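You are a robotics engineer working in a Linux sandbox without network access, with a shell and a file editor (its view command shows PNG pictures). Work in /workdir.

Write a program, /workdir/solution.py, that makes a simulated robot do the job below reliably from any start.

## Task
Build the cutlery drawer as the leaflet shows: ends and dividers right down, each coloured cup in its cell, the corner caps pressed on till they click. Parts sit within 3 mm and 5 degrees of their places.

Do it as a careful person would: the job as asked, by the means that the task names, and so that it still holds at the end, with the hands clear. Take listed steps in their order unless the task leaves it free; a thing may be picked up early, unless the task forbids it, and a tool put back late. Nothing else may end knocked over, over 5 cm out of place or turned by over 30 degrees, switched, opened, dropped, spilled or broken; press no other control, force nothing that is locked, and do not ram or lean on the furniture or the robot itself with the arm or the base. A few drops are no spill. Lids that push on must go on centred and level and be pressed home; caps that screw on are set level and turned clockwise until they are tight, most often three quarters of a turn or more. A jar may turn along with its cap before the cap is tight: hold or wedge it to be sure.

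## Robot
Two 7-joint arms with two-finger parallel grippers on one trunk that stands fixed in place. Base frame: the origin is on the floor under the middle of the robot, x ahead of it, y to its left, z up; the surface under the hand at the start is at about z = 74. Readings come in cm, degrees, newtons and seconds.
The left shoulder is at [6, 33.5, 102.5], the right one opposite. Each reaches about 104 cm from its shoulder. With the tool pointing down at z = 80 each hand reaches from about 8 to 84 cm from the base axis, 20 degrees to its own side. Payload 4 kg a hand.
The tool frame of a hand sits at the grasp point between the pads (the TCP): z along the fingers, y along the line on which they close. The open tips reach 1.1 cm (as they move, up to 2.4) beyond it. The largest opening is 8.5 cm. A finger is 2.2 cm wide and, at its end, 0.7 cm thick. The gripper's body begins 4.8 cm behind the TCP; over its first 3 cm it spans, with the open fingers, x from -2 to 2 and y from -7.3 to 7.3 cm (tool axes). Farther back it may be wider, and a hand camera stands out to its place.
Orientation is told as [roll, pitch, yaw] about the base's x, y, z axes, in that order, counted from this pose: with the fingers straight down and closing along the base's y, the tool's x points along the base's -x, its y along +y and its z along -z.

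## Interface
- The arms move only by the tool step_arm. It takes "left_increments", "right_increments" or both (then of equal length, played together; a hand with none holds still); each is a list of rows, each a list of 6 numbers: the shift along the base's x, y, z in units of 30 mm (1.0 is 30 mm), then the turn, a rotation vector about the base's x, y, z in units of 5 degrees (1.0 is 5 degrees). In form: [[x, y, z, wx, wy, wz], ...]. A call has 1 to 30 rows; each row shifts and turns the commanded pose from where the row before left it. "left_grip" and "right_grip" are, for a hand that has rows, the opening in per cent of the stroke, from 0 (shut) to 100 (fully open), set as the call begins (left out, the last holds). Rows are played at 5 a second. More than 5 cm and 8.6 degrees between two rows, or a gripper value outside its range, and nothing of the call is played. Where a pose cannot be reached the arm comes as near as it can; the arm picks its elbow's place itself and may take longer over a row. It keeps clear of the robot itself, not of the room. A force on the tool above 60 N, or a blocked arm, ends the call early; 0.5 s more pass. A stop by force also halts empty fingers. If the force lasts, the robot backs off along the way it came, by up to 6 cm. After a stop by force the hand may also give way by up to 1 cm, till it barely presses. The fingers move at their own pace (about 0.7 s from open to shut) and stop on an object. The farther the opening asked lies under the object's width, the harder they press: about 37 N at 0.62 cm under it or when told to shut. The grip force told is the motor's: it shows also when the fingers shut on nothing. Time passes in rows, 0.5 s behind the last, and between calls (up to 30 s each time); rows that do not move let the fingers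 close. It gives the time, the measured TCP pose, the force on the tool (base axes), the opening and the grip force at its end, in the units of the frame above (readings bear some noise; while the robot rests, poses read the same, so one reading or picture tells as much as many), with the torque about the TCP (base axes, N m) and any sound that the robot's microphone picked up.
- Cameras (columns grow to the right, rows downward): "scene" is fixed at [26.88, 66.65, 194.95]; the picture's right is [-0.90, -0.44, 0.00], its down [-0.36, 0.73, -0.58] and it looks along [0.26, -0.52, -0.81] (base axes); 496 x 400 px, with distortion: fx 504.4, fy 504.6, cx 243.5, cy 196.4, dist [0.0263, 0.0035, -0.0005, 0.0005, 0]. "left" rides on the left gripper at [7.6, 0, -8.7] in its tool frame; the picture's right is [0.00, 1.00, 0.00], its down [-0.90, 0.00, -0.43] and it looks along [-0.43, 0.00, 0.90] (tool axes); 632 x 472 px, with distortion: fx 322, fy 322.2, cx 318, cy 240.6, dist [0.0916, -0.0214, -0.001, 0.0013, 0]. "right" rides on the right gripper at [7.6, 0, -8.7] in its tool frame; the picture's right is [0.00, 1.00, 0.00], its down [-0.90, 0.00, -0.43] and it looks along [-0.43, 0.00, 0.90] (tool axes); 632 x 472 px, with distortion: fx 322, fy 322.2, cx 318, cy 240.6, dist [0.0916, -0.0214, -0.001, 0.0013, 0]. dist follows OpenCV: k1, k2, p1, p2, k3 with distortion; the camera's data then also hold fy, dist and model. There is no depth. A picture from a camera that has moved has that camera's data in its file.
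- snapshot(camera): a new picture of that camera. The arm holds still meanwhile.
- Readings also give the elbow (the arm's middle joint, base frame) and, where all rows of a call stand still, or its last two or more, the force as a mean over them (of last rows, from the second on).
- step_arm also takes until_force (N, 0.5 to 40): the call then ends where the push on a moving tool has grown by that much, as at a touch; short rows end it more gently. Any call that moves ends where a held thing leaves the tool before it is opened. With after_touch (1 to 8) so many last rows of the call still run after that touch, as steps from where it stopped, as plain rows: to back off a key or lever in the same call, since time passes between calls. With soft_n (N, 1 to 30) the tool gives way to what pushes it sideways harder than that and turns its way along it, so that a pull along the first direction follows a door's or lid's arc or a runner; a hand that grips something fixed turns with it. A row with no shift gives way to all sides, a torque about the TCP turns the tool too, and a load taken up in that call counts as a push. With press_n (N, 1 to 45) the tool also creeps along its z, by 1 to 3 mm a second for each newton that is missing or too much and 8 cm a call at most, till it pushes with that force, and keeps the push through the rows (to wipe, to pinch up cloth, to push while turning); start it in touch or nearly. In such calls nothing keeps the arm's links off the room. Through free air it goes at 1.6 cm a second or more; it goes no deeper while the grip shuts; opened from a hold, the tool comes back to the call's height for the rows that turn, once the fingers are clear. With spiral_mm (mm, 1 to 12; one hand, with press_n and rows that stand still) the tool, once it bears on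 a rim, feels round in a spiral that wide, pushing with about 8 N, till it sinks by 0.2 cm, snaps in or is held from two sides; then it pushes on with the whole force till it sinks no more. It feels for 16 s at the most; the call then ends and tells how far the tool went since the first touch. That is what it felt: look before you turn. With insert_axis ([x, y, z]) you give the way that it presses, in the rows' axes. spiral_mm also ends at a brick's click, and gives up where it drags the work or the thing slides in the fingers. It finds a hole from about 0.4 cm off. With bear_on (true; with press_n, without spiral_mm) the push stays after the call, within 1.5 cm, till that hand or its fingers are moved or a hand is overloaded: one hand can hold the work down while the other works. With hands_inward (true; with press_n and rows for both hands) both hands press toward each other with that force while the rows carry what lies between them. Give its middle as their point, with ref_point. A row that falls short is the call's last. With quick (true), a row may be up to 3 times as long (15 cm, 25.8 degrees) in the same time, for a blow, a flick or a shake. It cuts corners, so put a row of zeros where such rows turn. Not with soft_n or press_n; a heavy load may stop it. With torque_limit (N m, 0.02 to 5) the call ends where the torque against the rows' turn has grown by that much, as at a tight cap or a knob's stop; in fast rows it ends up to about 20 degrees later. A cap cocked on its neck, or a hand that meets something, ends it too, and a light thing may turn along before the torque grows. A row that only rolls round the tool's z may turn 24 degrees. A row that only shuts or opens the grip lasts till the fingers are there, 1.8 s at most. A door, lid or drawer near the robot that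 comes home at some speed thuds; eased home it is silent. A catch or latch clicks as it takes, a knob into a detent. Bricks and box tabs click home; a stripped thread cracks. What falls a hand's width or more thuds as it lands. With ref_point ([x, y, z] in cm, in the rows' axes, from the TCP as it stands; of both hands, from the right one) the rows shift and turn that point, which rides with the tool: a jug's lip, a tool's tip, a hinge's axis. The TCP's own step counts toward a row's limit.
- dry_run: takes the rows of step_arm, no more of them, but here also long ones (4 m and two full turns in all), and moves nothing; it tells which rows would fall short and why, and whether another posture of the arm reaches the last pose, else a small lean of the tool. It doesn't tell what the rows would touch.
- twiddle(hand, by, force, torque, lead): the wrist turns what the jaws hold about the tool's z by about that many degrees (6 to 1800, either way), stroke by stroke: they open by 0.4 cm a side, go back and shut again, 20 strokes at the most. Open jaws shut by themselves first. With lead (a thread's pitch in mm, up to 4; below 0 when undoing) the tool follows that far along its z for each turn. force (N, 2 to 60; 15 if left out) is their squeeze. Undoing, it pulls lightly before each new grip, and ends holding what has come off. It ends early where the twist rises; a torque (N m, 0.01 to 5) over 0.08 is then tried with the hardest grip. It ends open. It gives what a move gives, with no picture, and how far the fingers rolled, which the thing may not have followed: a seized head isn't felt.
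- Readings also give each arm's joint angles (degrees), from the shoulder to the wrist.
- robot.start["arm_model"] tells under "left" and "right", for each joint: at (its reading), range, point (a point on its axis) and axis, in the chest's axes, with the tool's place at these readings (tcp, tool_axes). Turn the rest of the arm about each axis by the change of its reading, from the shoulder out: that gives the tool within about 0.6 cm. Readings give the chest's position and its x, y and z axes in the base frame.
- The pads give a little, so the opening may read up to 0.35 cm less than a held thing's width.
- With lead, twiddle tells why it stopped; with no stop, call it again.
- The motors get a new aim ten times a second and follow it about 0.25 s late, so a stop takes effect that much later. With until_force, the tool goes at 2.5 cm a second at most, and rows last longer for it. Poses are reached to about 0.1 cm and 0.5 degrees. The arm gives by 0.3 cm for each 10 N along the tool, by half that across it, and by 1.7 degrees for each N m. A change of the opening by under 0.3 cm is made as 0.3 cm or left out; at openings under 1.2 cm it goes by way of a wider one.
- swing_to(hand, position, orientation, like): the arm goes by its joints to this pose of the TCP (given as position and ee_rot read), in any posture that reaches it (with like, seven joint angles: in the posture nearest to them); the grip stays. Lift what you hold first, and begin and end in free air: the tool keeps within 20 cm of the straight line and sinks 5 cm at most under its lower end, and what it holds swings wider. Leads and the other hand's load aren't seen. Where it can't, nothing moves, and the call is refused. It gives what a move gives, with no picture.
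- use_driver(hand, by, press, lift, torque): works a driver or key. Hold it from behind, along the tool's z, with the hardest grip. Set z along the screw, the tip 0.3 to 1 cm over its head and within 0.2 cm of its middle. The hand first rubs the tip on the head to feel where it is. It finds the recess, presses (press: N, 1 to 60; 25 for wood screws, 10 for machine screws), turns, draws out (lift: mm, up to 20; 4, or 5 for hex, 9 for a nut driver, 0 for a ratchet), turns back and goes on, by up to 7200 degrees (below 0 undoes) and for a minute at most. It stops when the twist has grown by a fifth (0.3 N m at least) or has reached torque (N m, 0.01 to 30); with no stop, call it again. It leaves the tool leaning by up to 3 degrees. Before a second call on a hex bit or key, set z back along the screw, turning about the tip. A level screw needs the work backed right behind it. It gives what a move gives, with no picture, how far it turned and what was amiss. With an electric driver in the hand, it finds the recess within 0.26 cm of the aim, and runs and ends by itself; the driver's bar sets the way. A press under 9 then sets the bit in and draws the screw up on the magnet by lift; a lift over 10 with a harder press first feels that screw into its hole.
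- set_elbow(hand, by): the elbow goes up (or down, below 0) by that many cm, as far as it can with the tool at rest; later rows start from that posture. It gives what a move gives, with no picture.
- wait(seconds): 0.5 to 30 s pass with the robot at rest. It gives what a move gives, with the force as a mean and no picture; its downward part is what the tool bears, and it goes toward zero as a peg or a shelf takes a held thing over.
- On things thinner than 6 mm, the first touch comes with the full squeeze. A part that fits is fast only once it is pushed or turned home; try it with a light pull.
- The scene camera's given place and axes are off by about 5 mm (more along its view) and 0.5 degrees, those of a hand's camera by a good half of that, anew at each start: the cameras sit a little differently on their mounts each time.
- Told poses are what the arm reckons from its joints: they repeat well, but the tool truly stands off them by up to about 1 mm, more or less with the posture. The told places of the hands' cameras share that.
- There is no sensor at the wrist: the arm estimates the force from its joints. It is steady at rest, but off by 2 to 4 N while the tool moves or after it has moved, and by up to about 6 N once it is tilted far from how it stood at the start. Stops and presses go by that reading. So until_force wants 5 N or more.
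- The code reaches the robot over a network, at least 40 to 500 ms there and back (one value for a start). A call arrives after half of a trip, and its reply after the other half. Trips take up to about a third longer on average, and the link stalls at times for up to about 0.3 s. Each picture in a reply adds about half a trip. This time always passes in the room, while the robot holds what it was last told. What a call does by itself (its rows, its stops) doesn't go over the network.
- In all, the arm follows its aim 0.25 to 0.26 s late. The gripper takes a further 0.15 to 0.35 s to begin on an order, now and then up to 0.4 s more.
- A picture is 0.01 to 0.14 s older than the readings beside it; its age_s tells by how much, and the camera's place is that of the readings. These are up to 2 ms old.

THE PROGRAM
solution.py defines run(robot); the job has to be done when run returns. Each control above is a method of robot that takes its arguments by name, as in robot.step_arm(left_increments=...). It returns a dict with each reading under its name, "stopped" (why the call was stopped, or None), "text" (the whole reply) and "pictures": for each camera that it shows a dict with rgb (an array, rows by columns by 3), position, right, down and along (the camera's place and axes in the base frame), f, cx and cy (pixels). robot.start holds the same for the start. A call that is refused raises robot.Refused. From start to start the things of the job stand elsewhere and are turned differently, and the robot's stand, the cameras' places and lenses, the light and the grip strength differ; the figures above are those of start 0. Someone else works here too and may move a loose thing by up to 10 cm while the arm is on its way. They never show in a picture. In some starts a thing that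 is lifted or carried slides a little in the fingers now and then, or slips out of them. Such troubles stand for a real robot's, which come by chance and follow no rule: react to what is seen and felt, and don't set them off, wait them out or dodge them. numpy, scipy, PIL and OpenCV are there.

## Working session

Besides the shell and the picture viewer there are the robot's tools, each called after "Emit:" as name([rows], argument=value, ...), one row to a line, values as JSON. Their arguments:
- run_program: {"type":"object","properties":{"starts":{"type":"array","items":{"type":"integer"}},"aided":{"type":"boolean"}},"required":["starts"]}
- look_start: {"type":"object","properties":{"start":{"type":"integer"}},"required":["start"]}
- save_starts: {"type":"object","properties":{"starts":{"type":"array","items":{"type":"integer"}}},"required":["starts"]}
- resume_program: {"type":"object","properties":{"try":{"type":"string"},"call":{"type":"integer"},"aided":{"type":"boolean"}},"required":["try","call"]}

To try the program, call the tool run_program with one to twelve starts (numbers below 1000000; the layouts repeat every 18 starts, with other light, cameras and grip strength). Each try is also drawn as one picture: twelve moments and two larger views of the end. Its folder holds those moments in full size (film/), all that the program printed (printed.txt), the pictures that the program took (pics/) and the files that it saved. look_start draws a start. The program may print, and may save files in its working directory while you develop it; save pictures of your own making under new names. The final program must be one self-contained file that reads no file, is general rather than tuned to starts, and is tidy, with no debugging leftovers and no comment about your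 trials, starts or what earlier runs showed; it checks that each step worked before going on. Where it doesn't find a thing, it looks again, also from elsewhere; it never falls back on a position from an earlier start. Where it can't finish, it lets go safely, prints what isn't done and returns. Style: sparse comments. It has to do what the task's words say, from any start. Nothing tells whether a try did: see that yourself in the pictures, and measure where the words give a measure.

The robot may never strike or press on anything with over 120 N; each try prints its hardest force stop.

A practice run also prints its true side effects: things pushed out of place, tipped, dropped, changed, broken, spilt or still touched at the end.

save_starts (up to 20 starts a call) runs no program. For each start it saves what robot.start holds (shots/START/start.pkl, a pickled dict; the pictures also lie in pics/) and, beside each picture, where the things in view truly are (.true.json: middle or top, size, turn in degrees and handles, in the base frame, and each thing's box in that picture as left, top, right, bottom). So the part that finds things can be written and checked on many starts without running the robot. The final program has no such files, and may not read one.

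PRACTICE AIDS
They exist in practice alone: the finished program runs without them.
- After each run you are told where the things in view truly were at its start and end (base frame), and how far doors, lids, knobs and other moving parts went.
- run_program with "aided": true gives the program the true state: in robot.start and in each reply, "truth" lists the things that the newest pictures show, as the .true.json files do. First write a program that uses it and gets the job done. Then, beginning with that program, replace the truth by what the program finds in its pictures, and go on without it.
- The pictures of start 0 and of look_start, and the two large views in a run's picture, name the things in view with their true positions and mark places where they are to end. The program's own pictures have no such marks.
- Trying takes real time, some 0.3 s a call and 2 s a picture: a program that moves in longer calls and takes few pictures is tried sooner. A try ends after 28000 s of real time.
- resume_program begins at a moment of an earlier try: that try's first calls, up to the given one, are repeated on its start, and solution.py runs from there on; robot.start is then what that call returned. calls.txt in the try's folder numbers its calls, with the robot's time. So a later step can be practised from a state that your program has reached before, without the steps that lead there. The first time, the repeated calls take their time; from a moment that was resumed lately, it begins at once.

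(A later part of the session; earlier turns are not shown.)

```bash
cd /workdir; grep -v "seen\|in hand" runs/026_start44/log.txt | awk '/^== 4/{f=1} f' | cut -c1-190 | head -60; echo; awk '/^== 9/{f=1} f' runs/026_start47/log.txt | cut -c1-190
```

```text
== 4 a long divider clock 307.1 cpu 65
 plan a long divider 0.01 right seat 0.6 [60.4  -8.22 74.81]
   round [-0.05  0.02  0.06  0.12  0.02  0.07]
   gripped 0.59 0.6
   at 8.88 8.76 0.22 [-0.04  0.21 -8.82 -0.19  0.08 -0.09]
   at 7.59 7.47 0.05 [ 0.01  0.04 -7.53  0.18 -0.14 -0.08]
   at 5.93 5.59 0.07 [-0.   -0.07 -5.76 -0.53  0.08 -0.03]
   at 3.09 3.04 0.16 [ 0.03 -0.15 -3.07 -0.07 -0.09  0.04]
   at 2.16 0.93 0.12 [-0.   -0.08 -1.54  1.91  0.15 -0.23]
   at 3.85 2.38 0.15 [ 0.04 -0.13 -3.11 -2.29  0.02  0.05]
   at 4.79 4.7 0.09 [-0.01 -0.08 -4.75 -0.15 -0.01  0.03]
   at 3.64 2.88 0.2 [-0.02 -0.19 -3.26  1.17 -0.17  0.04]
   at 4.72 3.96 0.05 [ 0.03 -0.01 -4.34 -1.18 -0.2  -0.07]
   at 5.68 5.61 0.11 [-0.01  0.11 -5.64  0.11 -0.05 -0.04]
   at 3.45 3.0 0.03 [-0.01  0.02 -3.22  0.71  0.06  0.03]
   at 1.69 0.67 0.1 [ 0.02  0.01 -1.18  1.6   0.1  -0.26]
   at 3.5 2.1 0.12 [ 0.01 -0.09 -2.8  -2.19 -0.11  0.16]
   at 4.49 4.4 0.06 [-0.02  0.05 -4.44  0.15  0.07  0.05]
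   at 3.37 3.17 0.06 [-0.02  0.02 -3.27  0.32  0.09  0.11]
   at 1.56 0.61 0.07 [ 0.01  0.01 -1.09  1.49  0.13 -0.17]
   at 3.24 2.26 0.29 [-0.03 -0.28 -2.75 -1.54 -0.19  0.05]
   at 4.32 3.95 0.01 [ 0.01 -0.01 -4.13 -0.59  0.04  0.01]
   at 3.73 3.09 0.12 [-0.02 -0.11 -3.41  0.99 -0.02  0.11]
   at 4.64 4.05 0.01 [ 0.01  0.01 -4.35 -0.91  0.02  0.02]
   at 5.74 5.52 0.07 [-0.    0.07 -5.63  0.34  0.19 -0.03]
   at 3.42 3.02 0.06 [-0.02 -0.01 -3.22  0.62 -0.22  0.14]
   at 1.41 0.68 0.07 [ 0.01 -0.01 -1.05  1.15  0.07 -0.17]
   at 3.3 1.96 0.14 [ 0.03 -0.12 -2.63 -2.08  0.02  0.08]
   at 4.33 4.19 0.05 [-0.01  0.02 -4.26  0.21 -0.21  0.11]
   at 3.27 2.82 0.26 [ 0.   -0.25 -3.04 -0.69  0.13  0.14]
    right 443.9 stopped in row 10 (right hand): force  [0.2 1.6 2. ] 0.59
!! the long divider does not go in
== 5 a long divider clock 443.9 cpu 106
 plan a long divider 2.73 right seat 0.6 [60.37 -9.04 74.83]
   at 9.28 8.72 0.42 [ 0.04 -0.39 -9.    0.88 -0.09 -0.32]
   at 7.72 7.44 0.15 [-0.04 -0.03 -7.58  0.44 -0.03 -0.35]
   at 7.52 7.42 0.07 [ 0.01  0.03 -7.47  0.16  0.3   0.16]
   at 6.38 5.45 0.06 [ 0.03  0.03 -5.91  1.45 -0.15 -0.03]
   at 7.25 7.13 0.1 [-0.04  0.02 -7.19 -0.2   0.04 -0.17]
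   at 6.27 5.42 0.1 [-0.    0.01 -5.84  1.32 -0.03  0.3 ]
   at 7.28 6.98 0.11 [-0.02 -0.08 -7.13 -0.47 -0.25 -0.19]
   at 7.6 7.58 0.12 [ 0.03 -0.07 -7.59  0.03  0.12 -0.2 ]
   at 6.28 5.18 0.12 [-0.    0.09 -5.73  1.72  0.09 -0.21]
   at 7.25 7.07 0.12 [ 0.01 -0.   -7.16  0.26 -0.29  0.34]
   at 6.21 5.51 0.06 [ 0.02 -0.01 -5.86  1.1   0.04 -0.13]
   at 7.27 6.85 0.09 [-0.04 -0.03 -7.06 -0.66  0.03 -0.13]
   at 7.59 7.5 0.11 [-0.06 -0.01 -7.55  0.15  0.1  -0.16]
   at 6.24 5.43 0.2 [ 0.07  0.05 -5.83  1.26  0.07  0.39]
   at 7.12 7.05 0.03 [ 0.01  0.03 -7.09 -0.11 -0.13  0.03]
   at 6.09 5.54 0.08 [ 0.02 -0.01 -5.82  0.85 -0.22 -0.18]
   at 6.97 6.89 0.16 [-0.07 -0.02 -6.93  0.12  0.02 -0.27]
   at 7.59 7.47 0.08 [ 0.   -0.05 -7.53 -0.16  0.32  0.17]
   at 6.17 5.54 0.14 [ 0.06  0.09 -5.86  0.97 -0.34  0.19]
   at 7.15 6.72 0.16 [-0.04 -0.06 -6.94 -0.66  0.28 -0.33]
   at 7.53 7.52 0.19 [-0.08 -0.06 -7.52 -0.02 -0.2  -0.29]
   at 7.55 7.5 0.1 [-0.03  0.01 -7.53  0.06 -0.19  0.21]
   at 6.18 5.57 0.13 [ 0.07  0.06 -5.88  0.98  0.53  0.12]
   at 7.24 6.72 0.1 [-0.03 -0.08 -6.98 -0.82 -0.24 -0.09]
   at 7.6 7.51 0.08 [-0.03  0.04 -7.56 -0.15 -0.16 -0.08]
   at 6.1 5.55 0.05 [ 0.01  0.01 -5.82  0.87  0.61 -0.11]

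== 9 a corner cap clock 592.9 cpu 127
 plan a corner cap 1.17 right seat 2.1 [ 84.   -21.51  81.58]
   seen 128 corner cap [50.71 27.37 74.01] -170.31 0.87
   seen 129 corner cap [50.74 27.37 74.01] -170.31 0.86
   round [-0.   -0.02 -0.01  0.09  0.01 -0.06]
   gripped 2.07 2.1
   seen 130 shell [76.97 -1.49 74.03] -99.01 0.96
   in hand 0.24 [ 0.   -0.   -0.04  0.01 -0.03 -0.  ] [0. 0. 0. 0. 0. 0.]
   at 2.69 2.69 0.08 [-0.08  0.   -2.69 -0.09 -0.3  -0.05]
   seen 131 shell [76.97 -1.48 74.02] -99.0 0.96
   in hand 0.32 [ 0.01 -0.   -0.02  0.01  0.01  0.  ] [0. 0. 0. 0. 0. 0.]
   at 1.39 1.39 0.09 [ 0.08 -0.04 -1.39 -0.12 -0.32 -0.06]
    right 631.1 stopped in row 12 (right hand): force  [-2.2 -0.1  0.9] 2.07
   cap at (np.float64(-0.001506523028410811), np.float64(-0.001506523028410811), np.float64(0.05421930003263464))
   seen 132 shell [76.99 -1.49 74.03] -99.0 0.96
   inspect corner cap 0.88 -0.02 0.01 [ 0.   -0.01 -0.02 -0.17 -0.24 -0.01]
   seen 133 shell [76.95 -1.53 74.03] -98.92 0.95
   touched [ 0.02  0.01 -0.12] [-2.2 -0.2  6.8]
   pressed 30 [ 0.11  0.06 -0.26] [-14.   -1.3  29.8]
   pressed 38 [ 0.12  0.07 -0.3 ] [-18.2  -2.   38.1]
    right 654.4 stopped in row 10 (right hand): the arm was blocked (hand on something outside); the commanded pose is now the measured one  [-3.5 -0.4  4.3] 0.0
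   pressed 45 [ 0.3   0.01 -0.13] [-3.5 -0.4  4.3]
   seen 134 shell [77.01 -1.52 74.01] -98.87 0.91
   inspect corner cap 0.82 0.09 0.02 [ 0.01  0.01  0.09  0.23 -0.41 -0.01]
   seen 135 shell [77.   -1.58 74.  ] -98.88 0.92
   touched [ 0.06 -0.03 -0.1 ] [-3.1 -0.1  8.3]
   pressed 30 [ 0.2   0.02 -0.26] [-13.3  -3.   29.4]
    right 684.9 stopped in row 10 (right hand): the arm was blocked (hand on something outside); the commanded pose is now the measured one  [-1.8  0.7  4.5] 0.0
   pressed 38 [ 0.64  0.07 -0.11] [-1.8  0.7  4.5]
    right 687.6 stopped in row 10 (right hand): the force on the tool passed its limit at 60 N (the readings are from after the stop); the commanded pose is now the measured one  [-2.8 -1.1 
   pressed 45 [ 1.09 -0.23 -3.83] [-2.8 -1.1  3.1]
   seen 136 shell [76.8  -1.21 73.89] -99.43 0.54
   inspect corner cap 0.0 0.07 0.03 [-0.01 -0.03  0.07 -0.01 -0.31  0.01]
!! the corner cap is not in its place
== 10 a corner cap clock 695.9 cpu 134
   search 139 3 corner cap 0.0
   search 139 3 corner cap 0.0
   search 149 13 corner cap 0.0
```

View /workdir/runs/026_start44/film.png

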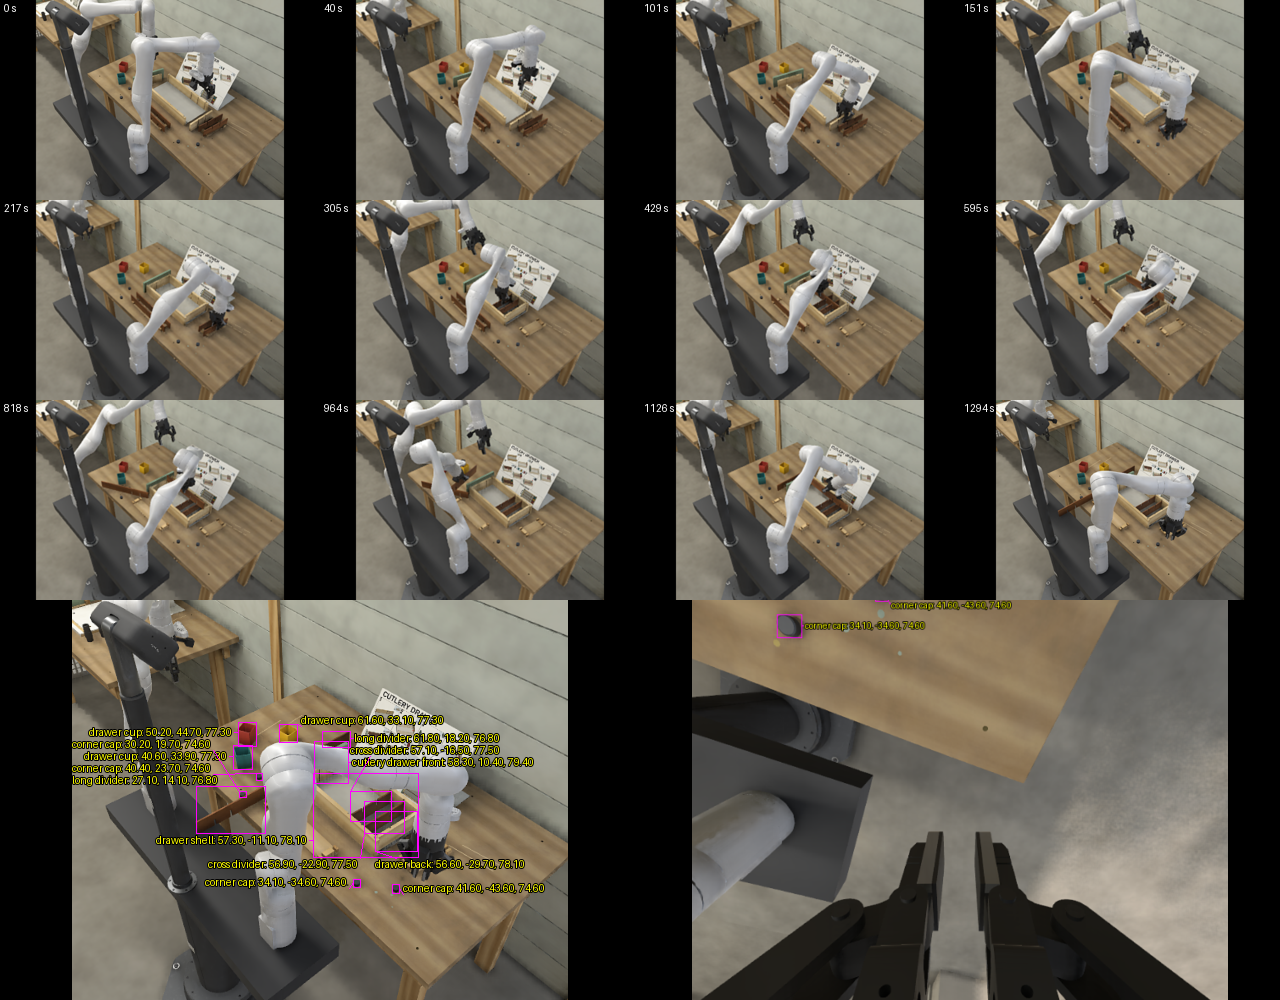

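```bash
cd /workdir/dev; wc -l src/*; cat mk.sh; cat src/a_base.py src/b_shapes.py
```

```text
   89 src/a_base.py
  202 src/b_shapes.py
  253 src/c_fit.py
  324 src/d_find.py
  297 src/e_arms.py
  235 src/f_plan.py
  480 src/g_job.py
 1880 total
#!/bin/sh
cd /workdir/dev; (cat src/a_base.py dbghead.py; for f in src/[b-z]_*.py; do echo; echo; cat $f; done; [ -n "$1" ] && cat $1) > ../solution.py; python3 -c "import ast;ast.parse(open('../solution.py').read())"
"""Builds the cutlery drawer: finds the parts with the hand cameras, fits their edges and sets them in."""
import collections
import contextlib
import copy
import functools
import itertools

import cv2
import numpy as np
from scipy.optimize import minimize
from scipy.spatial import Delaunay
from scipy.spatial.transform import Rotation

X, Y, Z = np.eye(3)
DOWN = np.diag([-1.0, 1.0, -1.0])
HANDS = ("left", "right")
TABLE = 74.0


def rot(vec):
    return cv2.Rodrigues(np.radians(np.asarray(vec, float)))[0]


def rotvec(R):
    return Rotation.from_matrix(R).as_rotvec(degrees=True)


def pose(p=(0, 0, 0), R=None):
    T = np.eye(4)
    T[:3, 3] = p
    if R is not None:
        T[:3, :3] = R
    return T


def shift(x=0.0, y=0.0, z=0.0):
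    return pose((x, y, z))


def turn(x=0.0, y=0.0, z=0.0):
    return pose(R=rot((x, y, z)))


def standing(x, y, yaw, z=TABLE):
    return pose((x, y, z), rot(Z * yaw))


def inv(T):
    return pose(-T[:3, :3].T @ T[:3, 3], T[:3, :3].T)


def apply(T, P):
    return np.asarray(P, float) @ T[:3, :3].T + T[:3, 3]


def moved(T, step):
    """T shifted by step[:3] and turned about its own origin by step[3:], in the outer axes."""
    return pose(T[:3, 3] + step[:3], rot(step[3:]) @ T[:3, :3])


def gap(A, B):
    """The step that takes A to B."""
    return np.r_[B[:3, 3] - A[:3, 3], rotvec(B[:3, :3] @ A[:3, :3].T)]


def yaw_of(T):
    return np.degrees(np.arctan2(T[1, 0], T[0, 0]))


def tilt_of(T):
    return np.degrees(np.arccos(np.clip(T[2, 2], -1, 1)))


def norm(v):
    return float(np.linalg.norm(v))


def unit(v):
    return v / np.maximum(np.linalg.norm(v, axis=-1, keepdims=True), 1e-9)


def wrap(angle, period=360.0):
    return (angle + period / 2) % period - period / 2


def other(hand):
    return "left" if hand == "right" else "right"


# ---------------------------------------------------------------- shapes (cm; z up from the foot)

class Shape:
    """Boxes that fill a thing, and points along its edges with the normals of the two faces that meet there."""

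    def __init__(self, boxes, edges=()):
        self.boxes = np.array(boxes, float).reshape(-1, 3, 2)
        self.lo, self.hi = self.boxes[:, :, 0].min(0), self.boxes[:, :, 1].max(0)
        self.edges = list(edges)
        if self.edges:
            self.points, self.dirs, self.normals, self.radii, self.weights = map(np.array, zip(*self.edges))
        skin = []
        for box in self.boxes:
            step = np.clip(np.prod(np.ptp(box, axis=1)) ** (1 / 3) / 4, 0.5, 2.0)
            axes = [np.linspace(a, b, int((b - a) / step) + 2) for a, b in box]
            grid = np.stack(np.meshgrid(*axes), -1).reshape(-1, 3)
            skin.append(grid[((grid == box[:, 0]) | (grid == box[:, 1])).any(1)])
        self.skin = np.vstack(skin)
        self.middle = (self.lo + self.hi) / 2
        self.corners = np.array(list(itertools.product(*zip(self.lo, self.hi))))

    def distance(self, points):
        d = np.maximum(self.boxes[:, :, 0] - points[:, None], points[:, None] - self.boxes[:, :, 1])
        return (np.linalg.norm(np.maximum(d, 0), axis=2) + np.minimum(d.max(2), 0)).min(1)

    def hides(self, points, eye, pad):
        d = eye - points
        d = np.where(np.abs(d) < 1e-9, 1e-9, d)[:, None]
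        a = (self.boxes[:, :, 0] - pad - points[:, None]) / d
        b = (self.boxes[:, :, 1] + pad - points[:, None]) / d
        enter, leave = np.minimum(a, b).max(2), np.maximum(a, b).min(2)
        return ((leave > np.maximum(enter, 0)) & (enter < 1)).any(1)


def edge(a, b, n1, n2, radius=0.0, weight=1.0, step=0.4):
    a, b = np.array(a, float), np.array(b, float)
    count = max(1, int(norm(b - a) / step))
    return [(a + (b - a) * (i + 0.5) / count, (b - a) / norm(b - a), (n1, n2), radius, weight) for i in range(count)]


def carved(adds, cuts=(), bevel=0.07, edges=(), boxes=()):
    """The shape of some boxes less others."""
    adds, cuts = [np.reshape(np.array(b, float), (-1, 3, 2)) for b in (adds, cuts)]
    ticks = [np.unique(np.round(np.r_[adds[:, a], cuts[:, a]], 4)) for a in range(3)]
    full = np.zeros([len(t) + 1 for t in ticks], int)
    for value, group in ((1, adds), (0, cuts)):
        for box in group:
            full[tuple(slice(*(np.searchsorted(ticks[a], box[a] - 1e-3) + 1)) for a in range(3))] = value
    edges, boxes = list(edges), list(boxes)
    for a, b, c in ((0, 1, 2), (1, 2, 0), (2, 0, 1)):
        A, B, C = np.eye(3)[[a, b, c]]
        for j, k in itertools.product(range(len(ticks[b])), range(len(ticks[c]))):
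            at = 0
            for cells, run in itertools.groupby(map(tuple, full.transpose(a, b, c)[:, j:j + 2, k:k + 2].reshape(-1, 4))):
                length = len(list(run))
                if sum(cells) % 2:
                    convex = sum(cells) == 1
                    odd = cells.index(int(convex))
                    sign = 1 if convex else -1
                    base = B * ticks[b][j] + C * ticks[c][k]
                    edges += edge(base + A * ticks[a][at - 1], base + A * ticks[a][at + length - 1],
                                  B * sign * (1 - odd // 2 * 2), C * sign * (1 - odd % 2 * 2),
                                  bevel * convex, 1.0 if convex else 0.3)
                at += length
    left = full.copy()
    for low in np.argwhere(full):
        if left[tuple(low)]:
            high = low + 1
            for a in (0, 2, 1):
                while full[tuple(map(slice, low, high + np.eye(3, dtype=int)[a]))].all():
                    high[a] += 1
            left[tuple(map(slice, low, high))] = 0
            boxes.append([(ticks[a][low[a] - 1], ticks[a][high[a] - 1]) for a in range(3)])
    return Shape([np.reshape(b, (3, 2)) for b in boxes], edges)


def both_x(x0, x1, *rest):
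    return [(x0, x1, *rest), (-x1, -x0, *rest)]


def both_y(x0, x1, y0, y1, z0, z1):
    return [(x0, x1, y0, y1, z0, z1), (x0, x1, -y1, -y0, z0, z1)]


def ring(radius, z, slopes, weight=1.0, count=24):
    """A circle between two faces whose normals rise by these angles."""
    outs = [rot(Z * 360 * i / count) @ X for i in range(count)]
    return [(out * radius + Z * z, np.cross(Z, out), [out * np.cos(a) + Z * np.sin(a) for a in np.radians(slopes)], 0, weight)
            for out in outs]


def post(x, y, z0, z1, radius, step=0.15):
    """The two outlines of an upright cylinder: one normal of zero marks them."""
    return sum((edge((x, y, z0), (x, y, z1), Z * side, Z * 0, radius, 1.0, step) for side in (1, -1)), [])


def discs(radius, z0, z1):
    return [(-radius * np.cos(a), radius * np.cos(a), -radius * np.sin(a), radius * np.sin(a), z0, z1)
            for a in np.radians((15, 35, 55, 75))]


def cup_shape(top=2.8, foot=2.68, height=6.6, wall=0.25, corner=0.42, lip=0.11):
    edges, boxes = [], []
    for k in range(4):
        R = rot(Z * 90 * k)
        u, v = R @ X, R @ Y
        for half, z, normals, weight in ((top, height, (u, Z), 1.0), (top - wall, height, (-u, Z), 0.4),
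                                         (foot, 0.0, (u, -Z), 0.5)):
            edges += edge(u * half - v * 2.1 + Z * z, u * half + v * 2.1 + Z * z, *normals, lip, weight, 0.3)
        edges += edge((u + v) * foot + Z * 0.2, (u + v) * top + Z * (height - 0.1), u, v, corner, 0.7)
    for z0, z1 in ((0, 2.2), (2.2, 4.4), (4.4, height)):
        half = foot + (top - foot) * z0 / height - 0.05
        boxes += both_x(half - wall + 0.12, half, 0.2 - half, half - 0.2, z0, z1)
        boxes += both_y(0.2 - half, half - 0.2, half - wall + 0.12, half, z0, z1)
    return Shape(boxes + [(-2.4, 2.4, -2.4, 2.4, 0, 0.3)], edges)


def cap_shape(radius=1.05, height=1.3, top=0.95, shoulder=1.12, socket=0.27):
    return Shape(discs(top - 0.02, 0, height - 0.05),
                 ring(top, height, (90, 27)) + ring(radius, shoulder, (27, 0), 0.6) + ring(radius, 0, (0, -90), 0.6)
                 + ring(socket, 0, (-90, -90), 1.0, 12) + post(0, 0, 0.1, shoulder, radius))


def stand_shape(half):
    return carved([(-half, half, -3.6, 3.6, 0, 0.5)] + both_x(half - 2, half, -3.6, 3.6, 0, 2),
                  both_y(-half, half, 1.9, 2.6, 0.5, 2))


def pad_shape(inner=4.27, grey=4.41, outer=4.92, half=1.1, tip=1.1, root=-2.65):
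    """The open fingers' pads as their own camera sees them."""
    edges = []
    for s in (1, -1):
        for x, y in ((-half, inner), (half, grey), (half, outer)):
            edges += edge((x, y * s, root + 0.3), (x, y * s, tip - 0.7), X, X, 0, 0.1, 0.15)
        for z in (root, tip - 0.35):
            edges += edge((half, (grey + 0.05) * s, z), (half, (outer - 0.05) * s, z), X, X, 0, 0.1, 0.04)
        edges += edge((-0.5, inner * s, tip), (0.5, inner * s, tip), X, X, 0, 0.1, 0.15)
    return Shape([(0, 0, 0, 0, 0, 0)], edges)


FLOOR, RIM, GROOVE = 0.8, 7.5, 0.72
CROSS_AT, END_AT, LONG_AT = (5.5, 11.9), 18.6, 3.2
PIN_X, PIN_Y, PIN_TOP = 18.6, 10.1, 8.2
SLOTS = [(x - GROOVE / 2, x + GROOVE / 2) for x in CROSS_AT]
PANEL_GROOVES = both_y(0.2, 0.6, LONG_AT - GROOVE / 2, LONG_AT + GROOVE / 2, 0, 6.7)
PANEL = (-0.6, 0.6, -9.65, 9.65, 0, 6.7)
SHAPES = {
    "shell": carved(both_y(-20, 20, 9.3, 10.8, 0, RIM) + [(-20, 20, -9.3, 9.3, 0, FLOOR)],
                    [box for x0, x1 in SLOTS + [(17.94, 19.26), (-19.26, -17.94)]
                     for box in both_y(x0, x1, 9.3, 9.71, FLOOR, RIM)]),
    "back": carved([PANEL], PANEL_GROOVES),
    "front": carved([PANEL, (-1.5, -0.6, -8, 8, 0, 6.0), (-3.1, -1.5, -12.3, 12.3, 0, 9.2)], PANEL_GROOVES,
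                    boxes=[(-6.05, -5.3, -5, 5, 4.65, 5.3)] + both_y(-5.3, -3.1, 4.4, 5.2, 4.65, 5.3)),
    "cross": carved([(-9.65, 9.65, -0.3, 0.3, 0, 5.5)],
                    both_x(LONG_AT - GROOVE / 2, LONG_AT + GROOVE / 2, -0.3, 0.3, 2.7, 5.5)),
    "long": carved([(-18.35, 18.35, -0.3, 0.3, 0, 5.5)], [(x0, x1, -0.3, 0.3, 0, 2.8) for x0, x1 in SLOTS]),
    "cup": cup_shape(),
    "cap": cap_shape(),
    "long stand": stand_shape(16.2),
    "short stand": stand_shape(8.2),
    "leaflet": carved([(-20.9, 20.9, 0, 0.3, 0, 30.2)], bevel=0.0),
    "pads": pad_shape(),
}


def dabs(*boxes):
    """Points on the faces of boxes, clear of their edges."""
    points = []
    for box, a in itertools.product(np.reshape(boxes, (-1, 3, 2)), range(3)):
        spans = np.ptp(box, axis=1)
        axes = [np.linspace(*box[i], 2 * int(spans[i] / max(0.6, spans.max() / 12)) + 3)[1::2] for i in range(3)]
        axes[a] = box[a]
        points.append(np.stack(np.meshgrid(*axes), -1).reshape(-1, 3))
    return np.vstack(points)


PAINTED = {"shell": (-17, 17, -8.5, 8.5, FLOOR, FLOOR), "back": PANEL, "front": (-3.1, -1.5, -12.3, 12.3, 0, 9.2),
           "cross": (-9.65, 9.65, -0.3, 0.3, 0, 5.5), "long": (-18.35, 18.35, -0.3, 0.3, 0, 5.5),
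           "cup": (-2.7, 2.7, -2.7, 2.7, 0, 6.6), "cap": (-0.7, 0.7, -0.7, 0.7, 0, 1.3)}
DABS = {kind: dabs(box) for kind, box in PAINTED.items()}
SOLIDS = {kind: Shape([box]) for kind, box in PAINTED.items()}
SQUARE = np.array([(x, y, 0) for x in (-1, -0.4, 0.4, 1) for y in (-1, -0.4, 0.4, 1) if abs(x) != abs(y)])
# points on the rim of a thing's opening, and points within it
MOUTHS = {"cup": (SQUARE * 2.67 + Z * 6.65, SQUARE * 1.8 + Z * 6.65), "cap": (SQUARE * 0.65 - Z * 0.05, SQUARE * 0.06 - Z * 0.05)}


def tip_reach(width):
    """How far the fingertips stand out beyond the TCP."""
    return np.sqrt(5.75 ** 2 - (width / 2 - 0.57) ** 2) - 3.3


@functools.lru_cache(None)
def hand_shape(width, camera=True):
    y, z = width / 2, tip_reach(width)
    boxes = (both_y(-1.1, 1.1, y, y + 0.8, z - 3.75, z - 0.25) + both_y(-0.85, 0.85, y, y + 0.8, z - 0.25, z)
             + both_y(-0.8, 0.8, y + 0.8, y + 1.35, z - 3, z - 0.9)
             + both_y(-1.4, 1.4, y + 0.5, y + 2.4, z - 5.2, z - 3) + both_y(-2, 2, y, y + 3.3, -8.5, z - 4.2)
             + [(-2, 2, -y - 0.1, y + 0.1, -8.5, -5.2), (-3, 3, -6.4, 6.4, -10, -6.4), (-4, 4, -4, 4, -14, -8.5),
                (-6.6, -4, -2.2, 2.2, -13.5, -7.8), (-4.6, 4.6, -4.6, 4.6, -34, -14)])
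    return Shape(boxes + [(4, 10.5, -2.6, 2.6, -12.5, -7.6), (4, 8, -4.6, 4.6, -18, -13.5)] * camera)
```

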